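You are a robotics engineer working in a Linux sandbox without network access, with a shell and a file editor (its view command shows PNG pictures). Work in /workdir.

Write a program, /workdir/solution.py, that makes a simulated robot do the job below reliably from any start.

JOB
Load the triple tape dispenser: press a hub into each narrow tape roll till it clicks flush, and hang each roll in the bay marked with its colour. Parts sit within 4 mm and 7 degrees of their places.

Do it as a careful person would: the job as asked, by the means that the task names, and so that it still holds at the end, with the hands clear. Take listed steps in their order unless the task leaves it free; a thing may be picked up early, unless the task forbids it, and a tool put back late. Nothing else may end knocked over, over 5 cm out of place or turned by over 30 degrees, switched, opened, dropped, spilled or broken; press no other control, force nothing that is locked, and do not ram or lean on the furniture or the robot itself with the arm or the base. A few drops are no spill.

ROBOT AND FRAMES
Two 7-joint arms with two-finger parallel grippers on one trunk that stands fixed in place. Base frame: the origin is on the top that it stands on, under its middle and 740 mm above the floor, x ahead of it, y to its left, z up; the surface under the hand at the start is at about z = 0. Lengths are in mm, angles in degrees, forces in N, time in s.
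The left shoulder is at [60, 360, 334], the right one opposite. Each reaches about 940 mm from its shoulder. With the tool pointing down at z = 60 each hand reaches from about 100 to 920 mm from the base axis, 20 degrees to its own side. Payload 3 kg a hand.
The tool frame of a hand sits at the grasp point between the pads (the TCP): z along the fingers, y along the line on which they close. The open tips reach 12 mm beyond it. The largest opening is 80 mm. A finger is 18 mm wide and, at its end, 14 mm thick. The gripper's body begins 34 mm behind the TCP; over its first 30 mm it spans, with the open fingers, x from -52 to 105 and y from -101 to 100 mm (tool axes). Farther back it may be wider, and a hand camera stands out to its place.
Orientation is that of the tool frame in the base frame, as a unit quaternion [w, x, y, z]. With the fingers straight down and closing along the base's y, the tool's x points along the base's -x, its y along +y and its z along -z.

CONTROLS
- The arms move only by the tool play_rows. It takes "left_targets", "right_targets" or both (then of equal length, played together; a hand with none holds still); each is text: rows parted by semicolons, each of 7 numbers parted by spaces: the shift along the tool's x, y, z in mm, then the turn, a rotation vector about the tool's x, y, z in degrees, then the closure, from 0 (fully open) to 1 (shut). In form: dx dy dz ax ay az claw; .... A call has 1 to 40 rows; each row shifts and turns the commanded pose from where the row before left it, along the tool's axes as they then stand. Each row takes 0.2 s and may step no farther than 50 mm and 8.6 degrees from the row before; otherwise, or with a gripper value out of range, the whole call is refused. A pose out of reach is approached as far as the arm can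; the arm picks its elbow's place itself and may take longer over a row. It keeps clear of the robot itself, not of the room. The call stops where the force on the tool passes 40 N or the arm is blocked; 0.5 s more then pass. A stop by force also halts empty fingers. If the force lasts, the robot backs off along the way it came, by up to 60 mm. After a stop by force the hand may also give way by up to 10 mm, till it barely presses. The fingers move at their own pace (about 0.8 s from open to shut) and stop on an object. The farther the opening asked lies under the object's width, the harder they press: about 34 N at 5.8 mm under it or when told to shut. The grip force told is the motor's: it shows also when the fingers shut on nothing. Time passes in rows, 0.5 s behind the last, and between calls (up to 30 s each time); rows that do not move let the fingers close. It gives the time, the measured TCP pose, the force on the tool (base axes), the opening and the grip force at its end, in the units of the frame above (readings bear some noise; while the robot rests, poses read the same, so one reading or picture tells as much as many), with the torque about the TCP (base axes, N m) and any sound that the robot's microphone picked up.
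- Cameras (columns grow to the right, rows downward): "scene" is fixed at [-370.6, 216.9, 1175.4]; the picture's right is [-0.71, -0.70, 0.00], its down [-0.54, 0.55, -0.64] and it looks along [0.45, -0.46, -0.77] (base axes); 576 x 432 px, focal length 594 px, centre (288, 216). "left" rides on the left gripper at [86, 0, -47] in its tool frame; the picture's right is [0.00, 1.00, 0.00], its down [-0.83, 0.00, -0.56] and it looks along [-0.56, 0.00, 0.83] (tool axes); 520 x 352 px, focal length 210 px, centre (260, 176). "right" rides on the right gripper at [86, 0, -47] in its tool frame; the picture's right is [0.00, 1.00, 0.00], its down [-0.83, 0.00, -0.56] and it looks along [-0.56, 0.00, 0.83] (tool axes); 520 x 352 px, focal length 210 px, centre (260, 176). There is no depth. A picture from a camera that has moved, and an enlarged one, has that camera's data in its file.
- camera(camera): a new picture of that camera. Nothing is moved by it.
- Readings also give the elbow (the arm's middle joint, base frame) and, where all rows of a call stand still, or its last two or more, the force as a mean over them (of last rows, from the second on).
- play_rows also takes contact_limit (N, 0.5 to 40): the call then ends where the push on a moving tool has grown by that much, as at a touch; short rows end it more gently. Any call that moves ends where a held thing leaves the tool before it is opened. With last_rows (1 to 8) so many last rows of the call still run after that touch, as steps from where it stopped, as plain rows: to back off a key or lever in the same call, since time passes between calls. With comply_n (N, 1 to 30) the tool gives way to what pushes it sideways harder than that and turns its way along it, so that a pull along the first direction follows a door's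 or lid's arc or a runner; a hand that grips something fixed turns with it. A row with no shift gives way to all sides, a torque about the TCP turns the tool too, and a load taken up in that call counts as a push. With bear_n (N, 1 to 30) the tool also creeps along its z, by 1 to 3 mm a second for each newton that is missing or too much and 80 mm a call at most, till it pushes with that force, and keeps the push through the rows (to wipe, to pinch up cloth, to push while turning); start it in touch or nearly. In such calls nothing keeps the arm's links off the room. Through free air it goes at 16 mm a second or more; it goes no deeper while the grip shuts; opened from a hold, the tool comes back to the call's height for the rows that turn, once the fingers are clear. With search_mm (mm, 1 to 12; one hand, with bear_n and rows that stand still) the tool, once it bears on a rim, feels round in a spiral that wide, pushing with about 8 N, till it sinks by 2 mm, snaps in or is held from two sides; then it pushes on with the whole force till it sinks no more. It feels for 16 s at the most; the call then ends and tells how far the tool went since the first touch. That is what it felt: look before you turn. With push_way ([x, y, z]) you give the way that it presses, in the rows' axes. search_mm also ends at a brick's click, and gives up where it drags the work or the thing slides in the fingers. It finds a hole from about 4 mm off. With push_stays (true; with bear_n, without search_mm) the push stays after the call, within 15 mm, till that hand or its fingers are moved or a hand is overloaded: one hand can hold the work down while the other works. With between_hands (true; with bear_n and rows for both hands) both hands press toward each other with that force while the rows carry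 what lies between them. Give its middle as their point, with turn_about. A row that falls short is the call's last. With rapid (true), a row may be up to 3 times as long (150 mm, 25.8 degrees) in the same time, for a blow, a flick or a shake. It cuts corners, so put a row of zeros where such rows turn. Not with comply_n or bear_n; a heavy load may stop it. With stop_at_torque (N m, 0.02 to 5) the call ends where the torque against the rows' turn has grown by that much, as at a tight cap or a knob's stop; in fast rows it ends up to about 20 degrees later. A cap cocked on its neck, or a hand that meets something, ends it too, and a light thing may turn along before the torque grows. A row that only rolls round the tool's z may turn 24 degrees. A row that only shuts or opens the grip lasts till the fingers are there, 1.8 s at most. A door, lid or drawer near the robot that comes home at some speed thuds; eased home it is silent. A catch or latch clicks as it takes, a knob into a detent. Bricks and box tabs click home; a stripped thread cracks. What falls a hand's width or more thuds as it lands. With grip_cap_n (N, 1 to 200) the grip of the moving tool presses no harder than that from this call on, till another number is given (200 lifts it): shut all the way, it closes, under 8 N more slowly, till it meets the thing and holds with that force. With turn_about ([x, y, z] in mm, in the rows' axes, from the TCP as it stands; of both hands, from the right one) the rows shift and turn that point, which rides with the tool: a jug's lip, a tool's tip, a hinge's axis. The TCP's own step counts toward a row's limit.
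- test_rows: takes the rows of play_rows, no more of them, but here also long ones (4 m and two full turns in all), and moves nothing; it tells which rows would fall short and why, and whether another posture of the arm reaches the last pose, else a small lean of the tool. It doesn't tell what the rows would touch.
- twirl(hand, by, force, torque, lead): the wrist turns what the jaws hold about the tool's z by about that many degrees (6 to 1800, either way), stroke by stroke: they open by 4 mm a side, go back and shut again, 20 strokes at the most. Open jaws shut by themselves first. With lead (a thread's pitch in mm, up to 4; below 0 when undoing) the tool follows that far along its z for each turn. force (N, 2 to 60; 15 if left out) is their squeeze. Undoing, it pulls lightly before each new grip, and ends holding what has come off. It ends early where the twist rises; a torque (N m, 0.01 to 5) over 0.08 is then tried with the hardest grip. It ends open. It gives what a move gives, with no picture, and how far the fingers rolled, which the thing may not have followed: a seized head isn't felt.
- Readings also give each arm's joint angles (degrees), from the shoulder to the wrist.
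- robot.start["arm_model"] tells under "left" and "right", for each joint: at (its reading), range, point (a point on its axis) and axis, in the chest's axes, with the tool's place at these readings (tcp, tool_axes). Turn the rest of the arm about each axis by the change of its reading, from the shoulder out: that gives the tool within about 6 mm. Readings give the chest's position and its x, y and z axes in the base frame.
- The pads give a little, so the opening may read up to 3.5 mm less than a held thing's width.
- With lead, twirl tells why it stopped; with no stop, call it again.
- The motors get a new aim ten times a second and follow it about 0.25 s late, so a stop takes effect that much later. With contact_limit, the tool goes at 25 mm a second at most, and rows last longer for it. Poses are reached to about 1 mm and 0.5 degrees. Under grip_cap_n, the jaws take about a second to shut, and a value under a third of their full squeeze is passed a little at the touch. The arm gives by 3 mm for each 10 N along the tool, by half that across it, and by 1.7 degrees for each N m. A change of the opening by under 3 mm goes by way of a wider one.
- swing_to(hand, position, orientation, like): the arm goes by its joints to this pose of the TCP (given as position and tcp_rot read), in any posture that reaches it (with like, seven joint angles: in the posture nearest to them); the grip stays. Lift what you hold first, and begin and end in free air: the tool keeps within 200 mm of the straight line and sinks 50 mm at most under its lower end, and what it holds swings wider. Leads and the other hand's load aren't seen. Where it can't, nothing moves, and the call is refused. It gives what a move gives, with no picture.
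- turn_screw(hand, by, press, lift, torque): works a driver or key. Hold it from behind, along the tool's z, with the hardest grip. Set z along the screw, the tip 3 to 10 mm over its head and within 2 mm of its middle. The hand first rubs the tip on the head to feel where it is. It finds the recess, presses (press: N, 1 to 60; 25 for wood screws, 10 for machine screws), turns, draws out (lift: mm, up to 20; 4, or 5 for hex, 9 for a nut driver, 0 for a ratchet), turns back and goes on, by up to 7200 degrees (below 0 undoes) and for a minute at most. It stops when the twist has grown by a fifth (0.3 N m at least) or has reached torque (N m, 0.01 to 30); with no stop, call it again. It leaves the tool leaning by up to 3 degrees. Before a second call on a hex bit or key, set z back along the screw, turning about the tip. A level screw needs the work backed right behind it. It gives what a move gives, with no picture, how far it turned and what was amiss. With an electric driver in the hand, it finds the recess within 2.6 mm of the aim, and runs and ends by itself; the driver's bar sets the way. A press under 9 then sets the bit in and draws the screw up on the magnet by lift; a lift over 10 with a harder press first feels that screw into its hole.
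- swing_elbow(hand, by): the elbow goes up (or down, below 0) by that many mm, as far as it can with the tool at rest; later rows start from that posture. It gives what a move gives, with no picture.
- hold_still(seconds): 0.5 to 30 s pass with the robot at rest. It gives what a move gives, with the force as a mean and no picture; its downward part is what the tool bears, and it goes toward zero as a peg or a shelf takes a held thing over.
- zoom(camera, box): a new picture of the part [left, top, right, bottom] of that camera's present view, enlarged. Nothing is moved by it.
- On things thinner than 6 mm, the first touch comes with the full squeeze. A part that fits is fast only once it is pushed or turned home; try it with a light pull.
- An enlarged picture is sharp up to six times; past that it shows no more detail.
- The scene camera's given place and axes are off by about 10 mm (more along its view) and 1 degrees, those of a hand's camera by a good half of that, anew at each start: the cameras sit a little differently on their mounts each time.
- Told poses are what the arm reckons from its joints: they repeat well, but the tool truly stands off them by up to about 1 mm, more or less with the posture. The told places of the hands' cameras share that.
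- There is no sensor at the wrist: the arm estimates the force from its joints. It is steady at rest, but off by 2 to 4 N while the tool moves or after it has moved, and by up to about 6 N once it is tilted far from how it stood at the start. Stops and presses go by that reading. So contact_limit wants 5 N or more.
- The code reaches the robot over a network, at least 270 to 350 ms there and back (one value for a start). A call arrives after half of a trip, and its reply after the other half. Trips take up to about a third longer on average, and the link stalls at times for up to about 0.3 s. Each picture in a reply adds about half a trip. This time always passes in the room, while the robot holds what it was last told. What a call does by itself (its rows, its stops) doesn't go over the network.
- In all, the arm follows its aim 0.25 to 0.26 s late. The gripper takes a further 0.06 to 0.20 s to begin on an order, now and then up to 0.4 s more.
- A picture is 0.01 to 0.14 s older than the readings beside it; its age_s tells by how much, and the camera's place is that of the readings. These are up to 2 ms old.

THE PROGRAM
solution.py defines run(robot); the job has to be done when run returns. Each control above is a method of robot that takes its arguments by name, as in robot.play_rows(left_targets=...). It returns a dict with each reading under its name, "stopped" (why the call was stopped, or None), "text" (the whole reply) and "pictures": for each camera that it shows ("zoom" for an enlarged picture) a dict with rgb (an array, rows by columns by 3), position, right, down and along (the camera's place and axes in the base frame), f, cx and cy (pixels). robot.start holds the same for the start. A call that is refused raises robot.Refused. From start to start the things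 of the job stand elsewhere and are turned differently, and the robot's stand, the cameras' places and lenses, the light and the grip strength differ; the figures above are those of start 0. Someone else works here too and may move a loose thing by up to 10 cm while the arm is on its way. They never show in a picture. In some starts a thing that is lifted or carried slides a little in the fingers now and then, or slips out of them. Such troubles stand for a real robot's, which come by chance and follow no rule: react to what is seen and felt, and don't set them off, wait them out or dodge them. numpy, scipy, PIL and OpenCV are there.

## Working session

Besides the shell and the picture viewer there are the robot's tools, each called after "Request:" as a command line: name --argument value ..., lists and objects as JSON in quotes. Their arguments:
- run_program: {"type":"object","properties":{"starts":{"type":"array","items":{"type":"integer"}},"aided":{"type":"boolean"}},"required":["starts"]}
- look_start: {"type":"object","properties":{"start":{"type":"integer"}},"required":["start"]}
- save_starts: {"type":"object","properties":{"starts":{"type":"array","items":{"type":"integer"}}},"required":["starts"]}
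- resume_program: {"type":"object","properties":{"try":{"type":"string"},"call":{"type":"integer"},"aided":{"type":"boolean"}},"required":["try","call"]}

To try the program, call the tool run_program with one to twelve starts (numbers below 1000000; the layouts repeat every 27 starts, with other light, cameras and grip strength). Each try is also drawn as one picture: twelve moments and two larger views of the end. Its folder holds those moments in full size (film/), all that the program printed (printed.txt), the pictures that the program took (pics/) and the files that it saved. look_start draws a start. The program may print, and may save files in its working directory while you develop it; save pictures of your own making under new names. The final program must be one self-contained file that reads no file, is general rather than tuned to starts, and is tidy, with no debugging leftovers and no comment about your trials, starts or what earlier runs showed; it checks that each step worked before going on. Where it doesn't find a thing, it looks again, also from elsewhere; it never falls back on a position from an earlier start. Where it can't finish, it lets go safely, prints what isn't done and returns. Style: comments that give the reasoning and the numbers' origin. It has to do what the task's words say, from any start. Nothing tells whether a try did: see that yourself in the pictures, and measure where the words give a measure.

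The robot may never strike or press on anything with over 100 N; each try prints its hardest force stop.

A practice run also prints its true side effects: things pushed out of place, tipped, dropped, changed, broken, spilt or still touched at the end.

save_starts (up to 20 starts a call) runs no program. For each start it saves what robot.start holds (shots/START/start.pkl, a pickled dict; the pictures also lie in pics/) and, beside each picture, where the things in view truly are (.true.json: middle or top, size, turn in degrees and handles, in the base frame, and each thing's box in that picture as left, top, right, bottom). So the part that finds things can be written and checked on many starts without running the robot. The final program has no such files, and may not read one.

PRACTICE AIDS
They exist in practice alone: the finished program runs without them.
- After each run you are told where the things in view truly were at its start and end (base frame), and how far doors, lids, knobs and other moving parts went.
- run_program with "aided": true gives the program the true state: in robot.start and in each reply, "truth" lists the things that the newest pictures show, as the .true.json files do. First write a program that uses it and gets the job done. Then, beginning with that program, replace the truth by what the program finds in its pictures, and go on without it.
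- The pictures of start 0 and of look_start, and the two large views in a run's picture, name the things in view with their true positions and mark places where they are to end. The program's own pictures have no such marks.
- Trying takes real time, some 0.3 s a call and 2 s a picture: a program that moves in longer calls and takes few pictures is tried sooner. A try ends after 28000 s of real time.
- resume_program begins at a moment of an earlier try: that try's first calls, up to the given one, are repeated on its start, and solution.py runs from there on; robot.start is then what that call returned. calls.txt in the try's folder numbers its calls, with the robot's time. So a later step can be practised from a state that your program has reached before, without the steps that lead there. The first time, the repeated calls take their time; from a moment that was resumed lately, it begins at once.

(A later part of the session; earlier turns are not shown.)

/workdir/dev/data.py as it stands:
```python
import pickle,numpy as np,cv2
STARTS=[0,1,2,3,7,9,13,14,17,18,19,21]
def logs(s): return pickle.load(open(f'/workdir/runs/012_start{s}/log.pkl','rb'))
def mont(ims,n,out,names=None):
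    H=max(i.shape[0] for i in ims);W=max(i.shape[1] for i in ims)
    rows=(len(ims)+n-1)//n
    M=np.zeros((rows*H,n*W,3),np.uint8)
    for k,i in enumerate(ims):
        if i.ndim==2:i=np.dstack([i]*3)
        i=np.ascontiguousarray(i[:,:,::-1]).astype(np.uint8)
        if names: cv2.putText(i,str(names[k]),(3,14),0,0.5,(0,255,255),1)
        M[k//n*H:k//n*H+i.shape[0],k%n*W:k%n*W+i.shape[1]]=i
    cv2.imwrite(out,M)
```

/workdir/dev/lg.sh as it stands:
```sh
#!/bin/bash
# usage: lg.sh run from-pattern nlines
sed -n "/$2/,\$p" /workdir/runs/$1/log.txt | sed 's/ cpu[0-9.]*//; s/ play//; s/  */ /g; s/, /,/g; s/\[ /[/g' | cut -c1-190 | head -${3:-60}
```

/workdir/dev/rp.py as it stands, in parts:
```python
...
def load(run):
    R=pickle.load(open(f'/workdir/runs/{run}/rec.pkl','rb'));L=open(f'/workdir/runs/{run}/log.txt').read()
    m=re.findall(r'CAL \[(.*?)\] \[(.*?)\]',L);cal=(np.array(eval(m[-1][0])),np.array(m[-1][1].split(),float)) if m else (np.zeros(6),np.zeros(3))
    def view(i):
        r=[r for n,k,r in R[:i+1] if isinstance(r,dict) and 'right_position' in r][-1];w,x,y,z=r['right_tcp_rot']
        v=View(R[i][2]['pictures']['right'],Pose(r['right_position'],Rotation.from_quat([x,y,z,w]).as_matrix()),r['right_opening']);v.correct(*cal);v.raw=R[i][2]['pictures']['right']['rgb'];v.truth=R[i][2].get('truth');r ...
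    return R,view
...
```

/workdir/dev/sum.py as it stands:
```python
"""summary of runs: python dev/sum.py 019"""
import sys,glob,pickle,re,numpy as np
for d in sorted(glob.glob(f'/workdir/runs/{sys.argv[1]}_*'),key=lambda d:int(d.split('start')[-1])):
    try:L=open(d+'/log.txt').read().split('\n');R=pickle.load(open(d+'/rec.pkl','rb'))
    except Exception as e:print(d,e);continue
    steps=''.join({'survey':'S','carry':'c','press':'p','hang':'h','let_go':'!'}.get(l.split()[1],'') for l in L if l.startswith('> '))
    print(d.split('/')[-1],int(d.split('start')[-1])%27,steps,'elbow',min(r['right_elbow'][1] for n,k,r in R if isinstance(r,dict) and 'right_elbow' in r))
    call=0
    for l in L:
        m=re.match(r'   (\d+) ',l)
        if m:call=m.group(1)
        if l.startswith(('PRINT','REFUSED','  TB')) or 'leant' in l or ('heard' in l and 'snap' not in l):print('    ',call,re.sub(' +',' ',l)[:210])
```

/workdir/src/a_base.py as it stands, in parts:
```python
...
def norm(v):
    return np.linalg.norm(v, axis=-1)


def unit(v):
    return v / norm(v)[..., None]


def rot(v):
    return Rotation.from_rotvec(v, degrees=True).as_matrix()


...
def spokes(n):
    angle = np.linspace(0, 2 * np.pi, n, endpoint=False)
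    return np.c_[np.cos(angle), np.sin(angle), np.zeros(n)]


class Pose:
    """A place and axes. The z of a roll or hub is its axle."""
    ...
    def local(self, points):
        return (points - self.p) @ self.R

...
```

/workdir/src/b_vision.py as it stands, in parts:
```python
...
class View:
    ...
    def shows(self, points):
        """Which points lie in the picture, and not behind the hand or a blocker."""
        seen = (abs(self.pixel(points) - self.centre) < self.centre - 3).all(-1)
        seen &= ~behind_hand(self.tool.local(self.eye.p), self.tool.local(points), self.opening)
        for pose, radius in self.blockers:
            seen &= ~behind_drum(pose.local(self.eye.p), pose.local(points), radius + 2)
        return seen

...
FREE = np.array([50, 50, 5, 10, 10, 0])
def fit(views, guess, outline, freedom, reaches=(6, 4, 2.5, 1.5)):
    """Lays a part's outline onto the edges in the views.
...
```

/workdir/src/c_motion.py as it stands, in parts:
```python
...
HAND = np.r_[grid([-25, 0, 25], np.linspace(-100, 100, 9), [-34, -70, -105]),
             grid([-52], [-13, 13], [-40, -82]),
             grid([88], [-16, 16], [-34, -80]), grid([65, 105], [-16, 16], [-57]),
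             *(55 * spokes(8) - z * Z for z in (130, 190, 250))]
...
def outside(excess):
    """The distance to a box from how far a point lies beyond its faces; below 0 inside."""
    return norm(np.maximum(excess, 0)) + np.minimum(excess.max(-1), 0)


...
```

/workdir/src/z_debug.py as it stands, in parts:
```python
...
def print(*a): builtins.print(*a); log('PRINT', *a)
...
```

Request:
run_program --starts '[0,1,3,7,13,19]' --aided true

```text
start 0: the program ran to its end; ended at 653 s after 323 calls; force stops 0; side effects: reel green was dropped, not set down; picture: runs/019_start0/film.png
truly, at the start (base frame, mm): triple tape dispenser middle [322.0, -369.0, 46.0], turned -93.0 degrees; narrow red tape roll middle [341.0, -743.0, 24.0], turned -157.0 degrees; narrow green tape roll middle [108.0, -695.0, 21.0], turned 140.0 degrees; narrow yellow tape roll middle [132.0, -533.0, 20.0], turned 171.0 degrees; tape hub middle [454.0, -171.0, 21.0], turned -79.0 degrees; tape hub middle [129.0, -137.0, 21.0], turned 93.0 degrees; tape hub middle [253.0, -214.0, 24.0], turned 90.0 degrees; tape loading leaflet middle [614.0, -370.0, 133.0], turned -90.0 degrees; steel roller middle [300.0, 13.0, 23.0], turned 90.0 degrees; steel roller middle [300.0, 75.0, 23.0], turned 90.0 degrees; hub board middle [300.0, -160.0, 6.0], turned -90.0 degrees; roller board middle [300.0, 75.0, 7.0], turned -90.0 degrees; rubber roller middle [300.0, 137.0, 23.0], turned 90.0 degrees; thumb nut middle [450.0, 245.0, 8.0], turned 90.0 degrees; tape roll board middle [264.0, -643.0, 6.0], turned -104.0 degrees
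truly, at the end (base frame, mm): triple tape dispenser middle [322.0, -369.0, 46.0], turned -93.0 degrees; narrow red tape roll middle [359.0, -321.0, 70.0], turned 177.0 degrees; narrow green tape roll middle [411.0, -194.0, 54.0], turned 91.0 degrees; narrow yellow tape roll middle [221.0, -558.0, 24.0], turned 102.0 degrees; tape hub middle [411.0, -194.0, 54.0], turned 91.0 degrees; tape hub middle [221.0, -558.0, 24.0], turned -17.0 degrees; tape hub middle [359.0, -321.0, 70.0], turned -3.0 degrees; tape loading leaflet middle [616.0, -370.0, 133.0], turned -91.0 degrees; tape roll board middle [264.0, -643.0, 6.0], turned -104.0 degrees; hub board middle [300.0, -160.0, 6.0], turned -90.0 degrees
Setback: there is no room for the hand at the green bay
Setback: there is no room for the hand at the green bay
Setback: there is no room for the hand at the green bay
Setback: not found: the green roll
Not done: no roll hangs in these bays: green, yellow

start 1: the program ran to its end; ended at 385 s after 199 calls; force stops 0; side effects: none; picture: runs/019_start1/film.png
truly, at the start (base frame, mm): triple tape dispenser middle [266.0, -153.0, 46.0], turned -87.0 degrees; narrow red tape roll middle [373.0, -588.0, 24.0], turned -133.0 degrees; narrow green tape roll middle [196.0, -554.0, 21.0], turned -52.0 degrees; narrow yellow tape roll middle [262.0, -374.0, 24.0], turned -173.0 degrees; tape hub middle [194.0, 107.0, 24.0], turned 95.0 degrees; tape hub middle [293.0, 62.0, 24.0], turned 95.0 degrees; tape hub middle [205.0, 0.0, 24.0], turned 95.0 degrees; tape loading leaflet middle [591.0, -70.0, 133.0], turned -85.0 degrees; tape roll board middle [341.0, -462.0, 6.0], turned -93.0 degrees
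truly, at the end (base frame, mm): triple tape dispenser middle [266.0, -153.0, 46.0], turned -87.0 degrees; narrow red tape roll middle [402.0, -464.0, 24.0], turned -112.0 degrees; narrow green tape roll middle [277.0, -527.0, 24.0], turned 9.0 degrees; narrow yellow tape roll middle [283.0, -389.0, 24.0], turned -166.0 degrees; tape hub middle [402.0, -464.0, 24.0], turned 24.0 degrees; tape hub middle [370.0, -30.0, 21.0], turned -89.0 degrees; tape loading leaflet middle [591.0, -70.0, 133.0], turned -85.0 degrees; hub board middle [246.0, 58.0, 6.0], turned -84.0 degrees; tape roll board middle [341.0, -462.0, 6.0], turned -93.0 degrees; steel roller middle [300.0, 213.0, 23.0], turned 90.0 degrees
Setback: the right hand did not get there (stopped in row 2 (right hand): the held thing left the tool; the commanded pose is now the measured one)
Setback: the right hand did not get there (stopped in row 1 (right hand): the held thing left the tool; the commanded pose is now the measured one)
Setback: the right hand did not get there (stopped in row 13 (right hand): the held thing left the tool; the commanded pose is now the measured one)
Setback: the right hand did not get there (stopped in row 10 (right hand): the held thing left the tool; the commanded pose is now the measured one)
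Not done: no roll hangs in these bays: red, green, yellow

start 3: the program ran to its end; ended at 406 s after 202 calls; force stops 0; side effects: none; picture: runs/019_start3/film.png
truly, at the start (base frame, mm): triple tape dispenser middle [197.0, 30.0, 46.0], turned 96.0 degrees; narrow red tape roll middle [357.0, -179.0, 24.0], turned -110.0 degrees; narrow green tape roll middle [289.0, -386.0, 22.0], turned -101.0 degrees; narrow yellow tape roll middle [144.0, -208.0, 20.0], turned 151.0 degrees; tape hub middle [151.0, 250.0, 21.0], turned 176.0 degrees; tape hub middle [351.0, 267.0, 24.0], turned 87.0 degrees; tape hub middle [255.0, 217.0, 24.0], turned 87.0 degrees; tape loading leaflet middle [563.0, 107.0, 133.0], turned -90.0 degrees; hub board middle [304.0, 269.0, 6.0], turned -93.0 degrees; steel roller middle [300.0, 413.0, 23.0], turned 90.0 degrees; steel roller middle [300.0, 475.0, 23.0], turned 90.0 degrees; roller board middle [300.0, 475.0, 7.0], turned -90.0 degrees
truly, at the end (base frame, mm): triple tape dispenser middle [284.0, -10.0, 46.0], turned 98.0 degrees; narrow red tape roll middle [356.0, -243.0, 24.0], turned -111.0 degrees; narrow yellow tape roll middle [233.0, -179.0, 24.0], turned 171.0 degrees; tape hub middle [151.0, 250.0, 21.0], turned 176.0 degrees; tape hub middle [356.0, -243.0, 24.0], turned 37.0 degrees; hub board middle [304.0, 269.0, 6.0], turned -93.0 degrees; steel roller middle [300.0, 413.0, 23.0], turned 90.0 degrees; steel roller middle [300.0, 475.0, 23.0], turned 90.0 degrees; roller board middle [300.0, 475.0, 7.0], turned -90.0 degrees; rubber roller middle [300.0, 537.0, 23.0], turned 90.0 degrees; tape loading leaflet middle [563.0, 107.0, 133.0], turned -90.0 degrees
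Setback: there is no room for the hand with a hub
Setback: the hub does not enter the yellow roll
Setback: there is no room for the hand with a hub
Setback: there is no room for the hand with a hub
Not done: no roll hangs in these bays: red, green, yellow

start 7: the program ran to its end; ended at 494 s after 251 calls; force stops 0; side effects: none; picture: runs/019_start7/film.png
truly, at the start (base frame, mm): triple tape dispenser middle [282.0, -351.0, 46.0], turned -90.0 degrees; narrow red tape roll middle [331.0, -535.0, 24.0], turned -104.0 degrees; narrow green tape roll middle [169.0, -732.0, 21.0], turned -91.0 degrees; narrow yellow tape roll middle [124.0, -535.0, 21.0], turned 56.0 degrees; tape hub middle [267.0, -95.0, 24.0], turned 90.0 degrees; tape hub middle [461.0, -258.0, 21.0], turned 179.0 degrees; tape hub middle [267.0, -203.0, 24.0], turned 90.0 degrees; steel roller middle [300.0, 13.0, 23.0], turned 90.0 degrees; hub board middle [314.0, -149.0, 6.0], turned -90.0 degrees; tape loading leaflet middle [615.0, -397.0, 133.0], turned -91.0 degrees; steel roller middle [300.0, 75.0, 23.0], turned 90.0 degrees; tape roll board middle [264.0, -598.0, 6.0], turned -89.0 degrees; roller board middle [300.0, 75.0, 7.0], turned -90.0 degrees; rubber roller middle [300.0, 137.0, 23.0], turned 90.0 degrees; thumb nut middle [450.0, 245.0, 8.0], turned 90.0 degrees
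truly, at the end (base frame, mm): triple tape dispenser middle [282.0, -351.0, 46.0], turned -90.0 degrees; narrow red tape roll middle [317.0, -300.0, 70.0], turned -179.0 degrees; narrow green tape roll middle [485.0, -173.0, 21.0], turned -111.0 degrees; tape hub middle [317.0, -300.0, 70.0], turned 1.0 degrees; tape hub middle [485.0, -173.0, 21.0], turned 68.0 degrees; hub board middle [314.0, -149.0, 6.0], turned -90.0 degrees; tape loading leaflet middle [623.0, -401.0, 133.0], turned -93.0 degrees; steel roller middle [300.0, 13.0, 23.0], turned 90.0 degrees; steel roller middle [300.0, 75.0, 23.0], turned 90.0 degrees; roller board middle [300.0, 75.0, 7.0], turned -90.0 degrees; rubber roller middle [300.0, 137.0, 23.0], turned 90.0 degrees
Setback: there is no room for the hand at the green bay
Setback: the green roll is no longer where it was
Setback: the green roll is no longer where it was
Setback: the green roll is no longer where it was
Not done: no roll hangs in these bays: green, yellow

start 13: the program ran to its end; ended at 591 s after 289 calls; force stops 0; side effects: none; picture: runs/019_start13/film.png
truly, at the start (base frame, mm): triple tape dispenser middle [288.0, -188.0, 46.0], turned -91.0 degrees; narrow red tape roll middle [425.0, -544.0, 24.0], turned 94.0 degrees; narrow green tape roll middle [246.0, -587.0, 22.0], turned 80.0 degrees; narrow yellow tape roll middle [240.0, -428.0, 24.0], turned -89.0 degrees; tape hub middle [265.0, 82.0, 24.0], turned 93.0 degrees; tape hub middle [96.0, -170.0, 21.0], turned 97.0 degrees; tape hub middle [270.0, -25.0, 24.0], turned 93.0 degrees; tape loading leaflet middle [599.0, -174.0, 133.0], turned -93.0 degrees; tape roll board middle [325.0, -456.0, 6.0], turned -98.0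 degrees; hub board middle [314.0, 31.0, 6.0], turned -87.0 degrees
truly, at the end (base frame, mm): triple tape dispenser middle [362.0, -200.0, 46.0], turned -90.0 degrees; narrow red tape roll middle [397.0, -150.0, 70.0], turned 178.0 degrees; narrow green tape roll middle [409.0, -368.0, 66.0], turned -89.0 degrees; narrow yellow tape roll middle [274.0, -382.0, 24.0], turned -78.0 degrees; tape hub middle [397.0, -150.0, 70.0], turned -2.0 degrees; tape hub middle [274.0, -382.0, 24.0], turned 52.0 degrees; tape hub middle [409.0, -368.0, 66.0], turned -89.0 degrees; tape loading leaflet middle [599.0, -174.0, 133.0], turned -93.0 degrees; tape roll board middle [325.0, -456.0, 6.0], turned -98.0 degrees
Setback: there is no room for the hand at the green bay
Setback: not found: the green roll
Setback: not found: the green roll
Setback: not found: the green roll
Not done: no roll hangs in these bays: green, yellow

start 19: the program ran to its end; ended at 632 s after 343 calls; force stops 0; side effects: reel green was dropped, not set down; picture: runs/019_start19/film.png
truly, at the start (base frame, mm): triple tape dispenser middle [346.0, 78.0, 46.0], turned 89.0 degrees; narrow red tape roll middle [431.0, -202.0, 24.0], turned -5.0 degrees; narrow green tape roll middle [184.0, -243.0, 21.0], turned 43.0 degrees; narrow yellow tape roll middle [271.0, -87.0, 24.0], turned -171.0 degrees; tape hub middle [288.0, 332.0, 24.0], turned 95.0 degrees; tape hub middle [387.0, 287.0, 24.0], turned 95.0 degrees; tape hub middle [298.0, 225.0, 24.0], turned 95.0 degrees; tape loading leaflet middle [610.0, 94.0, 133.0], turned -94.0 degrees; steel roller middle [300.0, 463.0, 23.0], turned 90.0 degrees; steel roller middle [300.0, 525.0, 23.0], turned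 90.0 degrees; hub board middle [340.0, 283.0, 6.0], turned -85.0 degrees; roller board middle [300.0, 525.0, 7.0], turned -90.0 degrees; rubber roller middle [300.0, 587.0, 23.0], turned 90.0 degrees; thumb nut middle [450.0, 695.0, 8.0], turned 90.0 degrees; tape roll board middle [331.0, -158.0, 6.0], turned -91.0 degrees
truly, at the end (base frame, mm): triple tape dispenser middle [346.0, 78.0, 46.0], turned 89.0 degrees; narrow red tape roll middle [310.0, 29.0, 70.0], turned -2.0 degrees; narrow green tape roll middle [408.0, -87.0, 66.0], turned -89.0 degrees; narrow yellow tape roll middle [311.0, 127.0, 70.0], turned 179.0 degrees; tape hub middle [310.0, 29.0, 70.0], turned -2.0 degrees; tape hub middle [311.0, 127.0, 70.0], turned -1.0 degrees; tape hub middle [408.0, -87.0, 66.0], turned -89.0 degrees; tape loading leaflet middle [610.0, 94.0, 133.0], turned -94.0 degrees; tape roll board middle [331.0, -158.0, 6.0], turned -91.0 degrees; hub board middle [340.0, 283.0, 6.0], turned -85.0 degrees
Setback: there is no room for the hand with the green roll
Setback: there is no room for the hand at the green bay
Setback: there is no room for the hand at the green bay
Setback: not found: the green roll
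Not done: no roll hangs in these bays: green
```

```bash
cd /workdir; python dev/sum.py 019
```

```text
019_start0 0 Scccppphh!Sh!Sh!S! elbow -529.0
     206 PRINT Setback: there is no room for the hand at the green bay
     211  211 jaws play r t422.4 cpu0.0 [408.7, -206.1, 290.6] F [1, -1, 0] op 50.0 q [18, -28, 2, 154, 14, 52, 101] ['heard: thud']
     246  246 jaws play r t482.2 cpu0.0 [410.7, -197.9, 289.4] F [-1, 0, 2] op 23.8 q [20, -26, 6, 151, 2, 54, -67] ['heard: pop']
     250 PRINT Setback: there is no room for the hand at the green bay
     255  255 jaws play r t506.8 cpu0.0 [410.0, -206.1, 289.2] F [1, 0, 2] op 50.0 q [18, -28, 2, 154, 14, 51, 102] ['heard: thud']
     296 PRINT Setback: there is no room for the hand at the green bay
     301  301 jaws play r t594.0 cpu0.0 [411.4, -205.0, 290.5] F [1, -2, 2] op 50.0 q [18, -28, 2, 154, 14, 51, 101] ['heard: thud']
     322 PRINT Setback: not found: the green roll
     323 PRINT Not done: no roll hangs in these bays: green, yellow
019_start1 1 Sc!Sc!Scccppp!Sp! elbow -488.1
     31 PRINT Setback: the right hand did not get there (stopped in row 2 (right hand): the held thing left the tool; the commanded pose is now the measured one)
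     62 PRINT Setback: the right hand did not get there (stopped in row 1 (right hand): the held thing left the tool; the commanded pose is now the measured one)
     170 PRINT Setback: the right hand did not get there (stopped in row 13 (right hand): the held thing left the tool; the commanded pose is now the measured one)
     197 PRINT Setback: the right hand did not get there (stopped in row 10 (right hand): the held thing left the tool; the commanded pose is now the measured one)
     199 PRINT Not done: no roll hangs in these bays: red, green, yellow
019_start3 3 Scccpp!Spp!Sp!Sp! elbow -465.0
     90 PRINT Setback: there is no room for the hand with a hub
     159 PRINT Setback: the hub does not enter the yellow roll
     181 PRINT Setback: there is no room for the hand with a hub
     200 PRINT Setback: there is no room for the hand with a hub
     202 PRINT Not done: no roll hangs in these bays: red, green, yellow
019_start7 7 Scccppphh!S!S!S! elbow -534.1
     205 PRINT Setback: there is no room for the hand at the green bay
     210  210 jaws play r t412.5 cpu0.0 [409.3, -188.0, 289.8] F [1, 1, 2] op 49.9 q [22, -27, 0, 153, 13, 51, 105] ['heard: thud']
     221 PRINT Setback: the green roll is no longer where it was
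     235 PRINT Setback: the green roll is no longer where it was
     249 PRINT Setback: the green roll is no longer where it was
     251 PRINT Not done: no roll hangs in these bays: green, yellow
019_start13 13 Scccppcphch!S!S!S! elbow -474.1
     213  213 jaws play l t402.4 cpu0.0 [410.1, -324.2, 245.2] F [1, -5, 3] op 23.8 q [39, 37, 21, 101, 133, 49, -70] ['heard: pop']
     218  218 go play l t410.9 cpu0.0 [409.2, -324.1, 245.0] F [0, -5, 4] op 23.8 q [51, 35, 7, 102, 137, 53, -155] ['heard: pop']
     221  221 jaws play r t415.7 cpu0.0 [410.4, -369.4, 289.4] F [0, 0, -1] op 23.8 q [-2, -32, 1, 157, 0, 56, -92] ['heard: pop']
     225 PRINT Setback: there is no room for the hand at the green bay
     230  230 jaws play r t441.2 cpu0.0 [410.0, -369.1, 289.7] F [0, 0, 0] op 49.9 q [-3, -33, 1, 157, 1, 56, 87] ['heard: thud']
     249 PRINT Setback: not found: the green roll
     269 PRINT Setback: not found: the green roll
     288 PRINT Setback: not found: the green roll
     289 PRINT Not done: no roll hangs in these bays: green, yellow
019_start19 19 Scc!Scppphhch!Sh!S! elbow -390.0
     43 PRINT Setback: there is no room for the hand with the green roll
     262 PRINT Setback: there is no room for the hand at the green bay
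     269  269 jaws play r t493.3 cpu0.0 [409.0, -107.7, 289.0] F [0, 2, 0] op 49.9 q [24, -21, 7, 150, 29, 46, 100] ['heard: thud']
     312 PRINT Setback: there is no room for the hand at the green bay
     319  319 jaws play r t583.5 cpu0.0 [408.4, -105.6, 288.6] F [0, 3, 0] op 49.9 q [28, -21, 4, 150, 27, 44, 102] ['heard: thud']
     342 PRINT Setback: not found: the green roll
     343 PRINT Not done: no roll hangs in these bays: green
```

```bash
cd /workdir && for s in 0 7 13 19; do echo == $s; grep heard runs/019_start$s/log.txt | grep -v thud | awk '{print $1,$2,$4,$NF}' | tr '\n' ';'; echo; done; grep heard runs/018_start2/log.txt | awk '{print $1,$2,$4,$NF}' | tr '\n' ';'; echo; dev/lg.sh 019_start13 '^   208 ' 26; python - <<'E'
import pickle
for s in (0,7,3,13):
    R=pickle.load(open(f'/workdir/runs/019_start{s}/rec.pkl','rb'));last={}
    for i,(n,k,r) in enumerate(R):
        for t in (r.get('truth') or []) if n in('camera','start') else []:
            if 'leaflet' in t['name'] or 'disp' in t['name'] or 'board' in t['name']:
                v=(t['centre'],t['yaw'])
                if t['name'] in last and last[t['name']][0]!=v:print(s,t['name'],last[t['name']],'->',v,i)
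                last[t['name']]=(v,i)
E
```

```text
== 0
85 push_home r snap'];107 push_home r snap'];129 push_home r snap'];246 jaws r pop'];253 travel r snap'];
== 7
86 push_home r snap'];105 feel r snap'];128 push_home r snap'];
== 13
78 feel r snap'];100 feel r snap'];137 push_home r snap'];213 jaws l pop'];215 go r snap'];218 go l pop'];220 feel r snap'];221 jaws r pop'];222 jaws l snap'];
== 19
90 push_home r snap'];110 push_home r snap'];131 feel r snap'];
80 feel r snap'];101 press r snap'];120 feel r snap'];
 208 go l t395.7 [410.0,-264.2,245.2] F [1,-5,2] op 49.9 q [34,30,20,113,132,55,-70] 
 209 camera
 TRUE narrow green tape roll [411.0,-371.0,244.0] 170.0 1
 TRUE tape hub [411.0,-371.0,244.0] 123.0 1
> check_grip V
 fit check_grip 1 outline [P[410.7 -370.6 244. ]t0.0,0.86]
< check_grip = None grip [P[0.1 -0.1 17.6]t1.0,10.00,28.00]
 210 go r t397.2 [409.8,-370.6,262.1] F [0,0,-2] op 9.0 q [-2,-30,-1,159,1,51,-93] 
 211 go l t398.2 [410.4,-292.7,244.4] F [1,-6,3] op 49.9 q [36,33,21,108,133,52,-70] 
 212 feel l t400.5 [409.6,-323.4,244.7] F [0,-5,3] op 49.9 q [39,36,21,102,134,49,-70] 
 213 jaws l t402.4 [410.1,-324.2,245.2] F [1,-5,3] op 23.8 q [39,37,21,101,133,49,-70] ['heard: pop']
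 214 jaws r t403.7 [409.8,-370.5,262.4] F [1,0,0] op 28.1 q [-2,-30,-1,160,1,51,-93] 
 215 go r t405.2 [409.2,-370.8,312.5] F [1,0,1] op 28.1 q [-1,-35,-1,155,1,60,-93] ['heard: snap']
< hand_over green[409.9 -370.2 244.8]t0.0 = None grip None
> take_back green[409.9 -370.2 244.8]t0.0 [410. -370.2 245. ]
 216 jaws r t406.4 [409.2,-371.0,312.4] F [0,0,-1] op 49.9 q [-1,-35,-1,155,1,60,-93] 
 217 go r t407.4 [409.7,-370.2,334.8] F [0,1,2] op 49.9 q [-2,-36,0,152,0,64,-92] 
 218 go l t410.9 [409.2,-324.1,245.0] F [0,-5,4] op 23.8 q [51,35,7,102,137,53,-155] ['heard: pop']
 219 camera
 TRUE narrow green tape roll [410.0,-370.0,244.0] 91.0 90
 TRUE tape hub [410.0,-370.0,244.0] 91.0 90
 fit take_back 1 outline [P[409.7 -369.4 243.4]t89.6,0.74]
 220 feel r t414.2 [410.4,-369.4,289.2] F [2,0,-1] op 49.9 q [-2,-32,1,157,0,56,-92] ['heard: snap']
 221 jaws r t415.7 [410.4,-369.4,289.4] F [0,0,-1] op 23.8 q [-2,-32,1,157,0,56,-92] ['heard: pop']
 222 jaws l t417.0 [409.6,-324.0,245.4] F [0,-5,3] op 49.9 q [51,35,7,102,136,53,-155] ['heard: snap']
 223 go l t419.8 [348.7,29.9,318.9] F [1,-6,3] op 49.9 q [33,-18,-6,162,112,73,-149] 
0 tape loading leaflet (([614.0, -370.0, 133.0], -90.0), 200) -> ([616.0, -370.0, 133.0], -91.0) 216
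7 tape loading leaflet (([615.0, -397.0, 133.0], -91.0), 199) -> ([623.0, -401.0, 133.0], -93.0) 215
3 triple tape dispenser (([197.0, 30.0, 46.0], 96.0), 107) -> ([284.0, -10.0, 46.0], 98.0) 110
13 triple tape dispenser (([288.0, -188.0, 46.0], -91.0), 109) -> ([362.0, -200.0, 46.0], -90.0) 120
```

```bash
cd /workdir && for c in 28 59 167 194; do dev/lg.sh 019_start1 "^   $c " 16 | grep -v '^[<>]' | cut -c1-130 | head -11; echo; done; python - <<'E'
import pickle
for s in (0,1,3,7,13,19):
    R=pickle.load(open(f'/workdir/runs/019_start{s}/rec.pkl','rb'));print(s,max(r.get('right_grasp_force',0) for n,k,r in R),max(r.get('left_grasp_force',0) for n,k,r in R))
E
```

```text
 28 feel r t59.4 [297.1,-344.9,31.5] F [0,-1,0] op 35.6 q [-15,10,11,166,39,32,8] 
 29 jaws r t60.8 [296.9,-344.8,31.6] F [1,-1,0] op 16.2 q [-15,10,11,166,39,32,8] 
 30 go r t62.6 [302.2,-350.8,79.6] F [0,-1,0] op 16.5 q [-15,-2,9,168,32,42,14] 
 31 go r t63.8 [305.4,-352.0,79.4] F [0,0,1] op 0.0 q [-15,-2,9,167,30,42,14] ['stopped in row 2 (right hand): the held thing left
PRINT Setback: the right hand did not get there (stopped in row 2 (right hand): the held thing left the tool; the commanded pose i
 32 g hold r t65.6 [305.4,-352.1,79.5] F [0,-1,1] op 0.0 q [-15,-2,9,167,30,42,14] 
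 33 jaws r t67.3 [305.4,-352.1,79.5] F [0,-1,1] op 7.9 q [-15,-2,9,167,30,42,14] 
 34 go r t68.8 [309.5,-357.8,127.6] F [-1,-1,0] op 7.9 q [-16,-12,8,167,25,52,18] 
 35 go r t71.0 [360.2,-393.4,320.1] F [0,-1,0] op 7.9 q [-14,-23,7,142,2,91,-2] 
 36 jaws r t72.7 [360.5,-393.8,320.2] F [-1,-2,0] op 79.9 q [-14,-23,7,142,2,91,-2] 
 37 camera

 59 feel r t123.7 [302.7,-349.6,31.3] F [0,0,1] op 36.0 q [-12,11,8,165,38,33,8] 
 60 jaws r t125.1 [302.6,-349.6,31.5] F [-1,0,2] op 16.2 q [-12,10,8,165,38,33,8] 
 61 go r t126.9 [307.3,-355.3,79.1] F [0,0,1] op 0.0 q [-13,-1,6,167,31,42,14] 
 62 go r t127.9 [307.1,-355.4,79.4] F [1,-2,0] op 0.0 q [-13,-1,5,167,31,42,14] ['stopped in row 1 (right hand): the held thing le
PRINT Setback: the right hand did not get there (stopped in row 1 (right hand): the held thing left the tool; the commanded pose i
 63 g hold r t129.8 [307.2,-355.4,79.5] F [1,-2,0] op 0.0 q [-13,-1,5,167,31,42,14] 
 64 jaws r t131.0 [307.1,-355.4,79.4] F [1,-2,0] op 7.9 q [-13,-1,5,167,31,42,14] 
 65 go r t132.4 [312.3,-361.3,127.7] F [1,0,0] op 7.9 q [-15,-12,4,167,26,52,19] 
 66 go r t134.8 [310.4,-443.7,320.2] F [0,0,1] op 7.9 q [-18,-30,-1,148,0,92,0] 
 67 jaws r t136.4 [310.5,-443.6,319.8] F [0,0,2] op 79.9 q [-18,-30,-1,148,0,92,0] 
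 68 camera

 167 feel r t323.1 [204.8,1.3,43.6] F [0,1,0] op 28.1 q [66,23,3,136,-2,52,0] 
 168 jaws r t324.3 [204.7,1.2,43.3] F [1,0,1] op 8.9 q [66,23,3,136,-2,52,0] 
 169 go r t326.1 [207.1,7.7,91.3] F [0,1,-2] op 8.9 q [65,16,3,135,-2,58,0] 
 170 go r t329.5 [379.7,-192.4,171.0] F [1,-1,0] op 0.0 q [41,1,-14,142,1,67,0] ['stopped in row 13 (right hand): the held thing l
PRINT Setback: the right hand did not get there (stopped in row 13 (right hand): the held thing left the tool; the commanded pose 
 171 g hold r t331.3 [379.0,-190.7,170.8] F [-1,0,0] op 0.0 q [41,1,-14,141,1,67,0] 
 172 jaws r t332.7 [379.0,-190.7,170.8] F [-1,0,0] op 7.9 q [41,1,-14,141,1,67,0] 
 173 go r t335.5 [330.0,-423.6,321.0] F [0,1,0] op 7.9 q [18,-32,-28,145,-9,93,12] 
 174 travel swin r t337.4 [330.3,-423.6,320.2] F [1,-1,1] op 7.9 q [-13,-28,0,146,0,92,0] 
 175 jaws r t338.9 [330.3,-423.6,320.2] F [1,-1,1] op 79.9 q [-13,-28,0,146,0,92,0] 
 176 camera

 194 feel r t375.9 [296.1,20.6,53.1] F [1,1,0] op 28.1 q [56,24,2,130,-1,48,32] 
 195 jaws r t377.4 [296.0,20.7,53.3] F [1,1,0] op 9.2 q [56,24,2,130,-1,47,32] 
 196 go r t379.2 [298.9,26.2,101.8] F [0,0,0] op 9.2 q [56,18,3,130,-1,54,32] 
 197 go r t381.9 [398.7,-156.5,169.4] F [1,0,0] op 0.0 q [39,3,-8,139,2,62,17] ['stopped in row 10 (right hand): the held thing le
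PRINT Setback: the right hand did not get there (stopped in row 10 (right hand): the held thing left the tool; the commanded pose 
 198 g hold r t383.7 [398.5,-154.9,169.5] F [0,1,1] op 0.0 q [39,3,-8,139,2,62,18] 
 199 jaws r t385.0 [398.5,-154.9,169.5] F [0,1,1] op 7.9 q [39,3,-8,139,2,62,18] 
PRINT Not done: no roll hangs in these bays: red,green,yellow

0 34.8 34.8
1 28.6 0.2
3 45.8 0.2
7 39.0 38.8
13 44.7 44.9
19 34.7 34.5
```

```bash
cd /workdir && dev/lg.sh 019_start3 "^   88 " 16 | cut -c1-150; echo; dev/lg.sh 019_start3 "^   140 " 34 | grep -v '^> [cf]'| cut -c1-150; echo; dev/lg.sh 019_start3 "^   107 " 18 | grep -v 'fit\|TRUE' | cut -c1-130; grep -h '^< check_grip' runs/019_start1/log.txt | cut -c20-
```

```text
 88 camera
 TRUE narrow red tape roll [356.0,-243.0,24.0] -111.0 0
 TRUE tape hub [356.0,-243.0,24.0] 37.0 0
 fit find 1 outline [P[236.2 -318.5 22.8]t0.2,1.00]
 fit find 1 outline [P[236.3 -318.2 24. ]t0.0,0.99]
 fit check_seat 1 hole_outline [P[236.5 -316.7 12. ]t0.0,0.94]
> grasp hub[151. 249. 21.]t0.0 [P[-16. 0. 13.4]t50.0,10.00,28.00]
 89 go r t170.4 [221.4,223.2,139.4] F [-2,-1,-1] op 28.1 q [44,33,21,110,47,58,50] 
 90 camera
 fit find 1 hub_outline [P[150.6 249.9 11.6]t3.2,0.70]
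PRINT Setback: there is no room for the hand with a hub
> let_go
 91 g hold r t173.0 [221.5,223.1,139.4] F [-2,0,-1] op 28.1 q [44,33,21,110,47,58,50] 
 92 jaws r t174.2 [221.5,223.0,139.4] F [-2,0,-1] op 35.9 q [44,33,21,110,47,58,50] 
 93 go r t175.7 [232.4,218.6,185.0] F [-1,0,0] op 35.9 q [43,28,21,110,46,62,53] 
< let_go = None grip None

 140 camera
 TRUE tape hub [276.0,-141.0,162.0] -94.0 0
 fit find 1 outline [P[229.8 -180.7 23.3]t0.2,0.83]
 fit find 1 outline [P[230.2 -180.3 24. ]t0.0,0.84]
 fit check_seat 1 hole_outline [P[229. -178.1 12. ]t0.0,0.84]
 fit check_grip 1 hub_outline [P[275.6 -141.1 161.7]t0.2,0.76]
< check_grip = None grip [P[10.5 0. 17.3]t30.0,10.00,28.00]
 141 go r t278.5 [236.9,-177.3,92.6] F [-2,-1,1] op 8.9 q [40,-1,3,162,9,49,-175] 
 142 camera
 TRUE tape hub [238.0,-177.0,72.0] -104.0 0
 fit check_grip 1 hub_outline [P[237.5 -176.7 72.3]t0.0,0.69]
< check_grip = None grip [P[10.6 0.1 17.3]t30.0,10.00,28.00]
 fit press 1 outline [P[230.2 -180.4 24. ]t0.0,0.70]
 143 go r t280.1 [229.3,-180.7,75.7] F [-1,-1,2] op 8.9 q [40,2,3,163,9,45,-175] 
 144 feel r t282.7 [230.1,-180.2,57.8] F [-1,0,2] op 8.9 q [40,6,4,163,10,41,-176] ["stopped in row 9 (right hand): the force on the tool changed by a
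 145 go r t284.2 [236.1,-177.1,91.5] F [-2,-1,0] op 8.9 q [39,-1,4,162,8,49,-174] 
 146 go r t285.9 [281.9,-150.2,183.7] F [-3,1,0] op 8.9 q [38,-10,3,152,6,68,-174] 
 147 camera
 TRUE narrow yellow tape roll [232.0,-179.0,24.0] 171.0 0
 TRUE tape hub [282.0,-150.0,163.0] -104.0 0
 fit find 1 outline [P[231. -180.2 23.5]t0.2,0.81]
 fit find 1 outline [P[231.4 -179.9 24. ]t0.0,0.82]
 fit check_seat 1 hole_outline [P[229.2 -178.4 12. ]t0.0,0.91]
 fit check_grip 1 hub_outline [P[281.9 -150.3 163.3]t0.0,0.71]
< check_grip = None grip [P[10.2 0.3 17.6]t29.7,10.00,28.00]
 148 go r t288.3 [237.6,-175.5,92.3] F [-1,0,1] op 8.9 q [39,-1,4,162,9,48,-174] 
 149 camera
 TRUE tape hub [238.0,-175.0,72.0] -104.0 0
 fit check_grip 1 hub_outline [P[237.7 -175.6 72.2]t0.0,0.69]
< check_grip = None grip [P[10.6 0.1 17.4]t30.0,10.00,28.00]

 107 camera
> grasp hub[255.6 217.4 21. ]t0.0 [P[-13. 0. 15.4]t40.0,10.00,28.00]
 108 jaws r t206.4 [312.7,-305.0,171.6] F [-1,-1,1] op 28.1 q [12,-8,-1,153,1,74,1] 
 109 go r t211.7 [278.3,227.8,153.9] F [0,0,0] op 28.1 q [58,57,22,58,-15,108,7] 
 110 camera
 111 go r t213.9 [258.3,226.0,89.8] F [-2,-1,0] op 28.1 q [58,61,22,62,-15,101,9] 
 112 camera
 113 go r t215.5 [255.6,218.2,75.0] F [-1,-1,0] op 28.1 q [58,60,22,66,-15,98,9] 
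 114 feel r t217.8 [255.3,217.6,44.1] F [-2,-1,0] op 28.1 q [58,62,21,66,-16,95,9] 
 grip [P[-0.  -0.1 22.6]t2.8,10.00,28.00]
 grip [P[-0.7  0.  22.7]t3.8,10.00,28.00]
 grip [P[-5.7 -0.  16.5]t23.9,10.00,28.00]
 grip [P[-6.1  0.1 18. ]t21.1,10.00,28.00]
```

```bash
cd /workdir && grep -h ' feel ' runs/019_start3/log.txt | grep stopped | cut -c1-110; grep -h CAL runs/019_*/log.txt; grep -h 'TRUE narrow yellow' runs/019_start3/log.txt; python dev/rp.py 019_start3 90 140 142 110
```

```text
   144 feel play r t282.7 cpu0.0 [230.1, -180.2, 57.8] F [-1, 0, 2] op 8.9 q [40, 6, 4, 163, 10, 41, -176] ["s
   151 feel play r t292.4 cpu0.0 [230.3, -180.3, 59.0] F [-2, -1, 3] op 8.9 q [39, 6, 5, 163, 10, 42, -176] ["
   158 feel play r t302.1 cpu0.0 [231.8, -179.8, 58.2] F [-3, 1, -1] op 8.9 q [38, 5, 5, 163, 10, 40, -177] ["
CAL [0.77, -0.56, 0.5, 0.65, -0.5, -0.36] [-0.1  1.   0.8]
CAL [-2.39, 5.12, 5.82, -0.08, -0.27, 0.34] [ 1.1 -0.7  0.9]
CAL [-0.72, -3.85, -2.68, 0.79, -0.51, -0.57] [0.6 0.7 0.8]
CAL [-0.4, 2.51, -6.82, 0.18, 0.17, -0.21] [-1.   0.8  0.7]
CAL [-2.98, -0.33, 9.11, 0.19, -0.3, 0.56] [1.3 0.3 0.8]
CAL [1.21, -5.02, 5.55, 0.25, -0.23, -0.41] [ 1.1 -0.3  0.8]
      TRUE narrow yellow tape roll [144.0, -208.0, 20.0] 151.0 9
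      TRUE narrow yellow tape roll [231.0, -180.0, 24.0] 171.0 0
      TRUE narrow yellow tape roll [232.0, -179.0, 24.0] 171.0 0
      TRUE narrow yellow tape roll [233.0, -179.0, 24.0] 171.0 0
```

View /tmp/a.png

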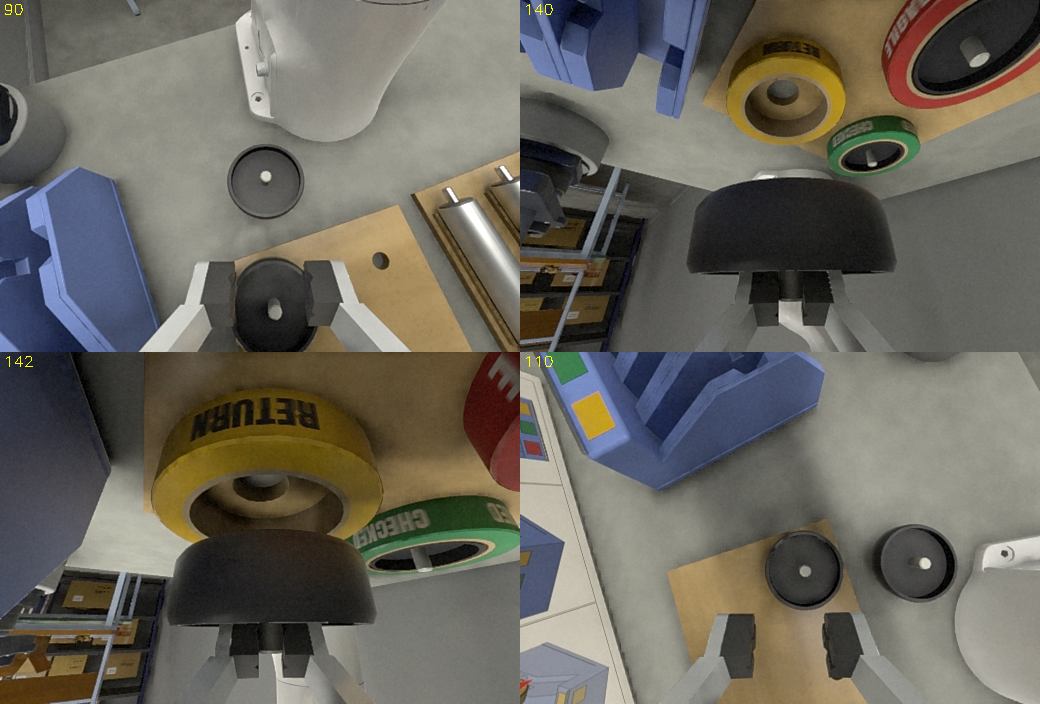

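```bash
cd /workdir && cat > dev/t_hub.py <<'E'
from rp import *
import glob
np.set_printoptions(precision=2,suppress=True,linewidth=200)
D=[]
for d in glob.glob('runs/01[89]_*'):
    R,view=load(d[5:])
    for i,(n,k,r) in enumerate(R):
        if n!='camera':continue
        rolls=[t['centre'] for t in r['truth'] if 'narrow' in t['name']]
        hs=[t for t in r['truth'] if t['name']=='tape hub' and t['tilt']==0 and t['centre'][2]<25 and all(norm(np.subtract(c,t['centre']))>9 for c in rolls)]
        if not hs:continue
        v=view(i)
        for t in hs:
            c=np.array(t['centre'])
            if v.shows(c+spokes(24)*38+12*Z).mean()>0.9 and unit(v.eye.p-c)[2]>0.7:D.append((v,c,-v.contrast['dark'].copy()))
print(len(D))
for g in (1,1.5,2):
    E=[]
    for v,c,val in D:
        m=np.median(val);v.contrast['dark']=-m*(val/m)**g
        p,s=fit([v],Pose(c+[1,-1,0]),hub_outline,FREE);E.append([*(p.p-c),p.tilt,s,norm(v.eye.p-c)])
    E=np.array(E);m=E[:,5]<290;print(g,np.percentile(E[:,4],[0,5,20,50]),m.sum(),'near',E[m].mean(0)[:4],E[m].std(0)[:3],'max',abs(E[m]).max(0)[:4],'far',E[~m].mean(0)[:4],E[~m].std(0)[:3])
R,view=load('019_start3');r=R[144][2];w,x,y,z=r['right_tcp_rot'];T=Pose(r['right_position'],Rotation.from_quat([x,y,z,w]).as_matrix())
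l=Pose([284,-10,0],rot(98*Z)).local(T(HAND));d=outside(abs(l)-[78,105,90]);print([(HAND[k],l[k].round(),d[k].round()) for k in d.argsort()[:6]])
E
python dev/t_hub.py
```

```text
146
1 [0.67 0.83 0.92 0.99] 75 near [-0.3   0.04 -1.65  1.52] [1.03 0.99 2.49] max [ 3.6   2.58 10.31  3.24] far [-0.18  1.24 -5.28  1.15] [2.08 2.18 3.15]
1.5 [0.77 0.86 0.95 1.  ] 75 near [-0.16 -0.08 -0.24  1.39] [0.61 0.73 0.93] max [1.65 1.65 2.18 2.89] far [-0.11  0.37 -1.7   1.  ] [1.16 1.31 2.04]
2 [0.75 0.86 0.95 1.  ] 75 near [-0.15 -0.18  0.38  1.38] [0.5  0.59 0.88] max [1.28 1.34 2.21 3.  ] far [-0.09 -0.25  0.47  1.06] [0.74 0.91 1.72]
[(array([  25., -100.,  -34.]), array([-54.,  80.,  75.]), np.float64(-15.0)), (array([   0., -100.,  -34.]), array([-62., 100.,  88.]), np.float64(-2.0)), (array([ 25., -75., -34.]), array([-77.,  70.,  75.]), np.float64(-1.0)), (array([  0., -75., -34.]), array([-85.,  90.,  88.]), np.float64(7.0)), (array([ 25., -75., -70.]), array([-70.,  53., 107.]), np.float64(17.0)), (array([  25., -100.,  -70.]), array([-47.,  63., 107.]), np.float64(17.0))]
```

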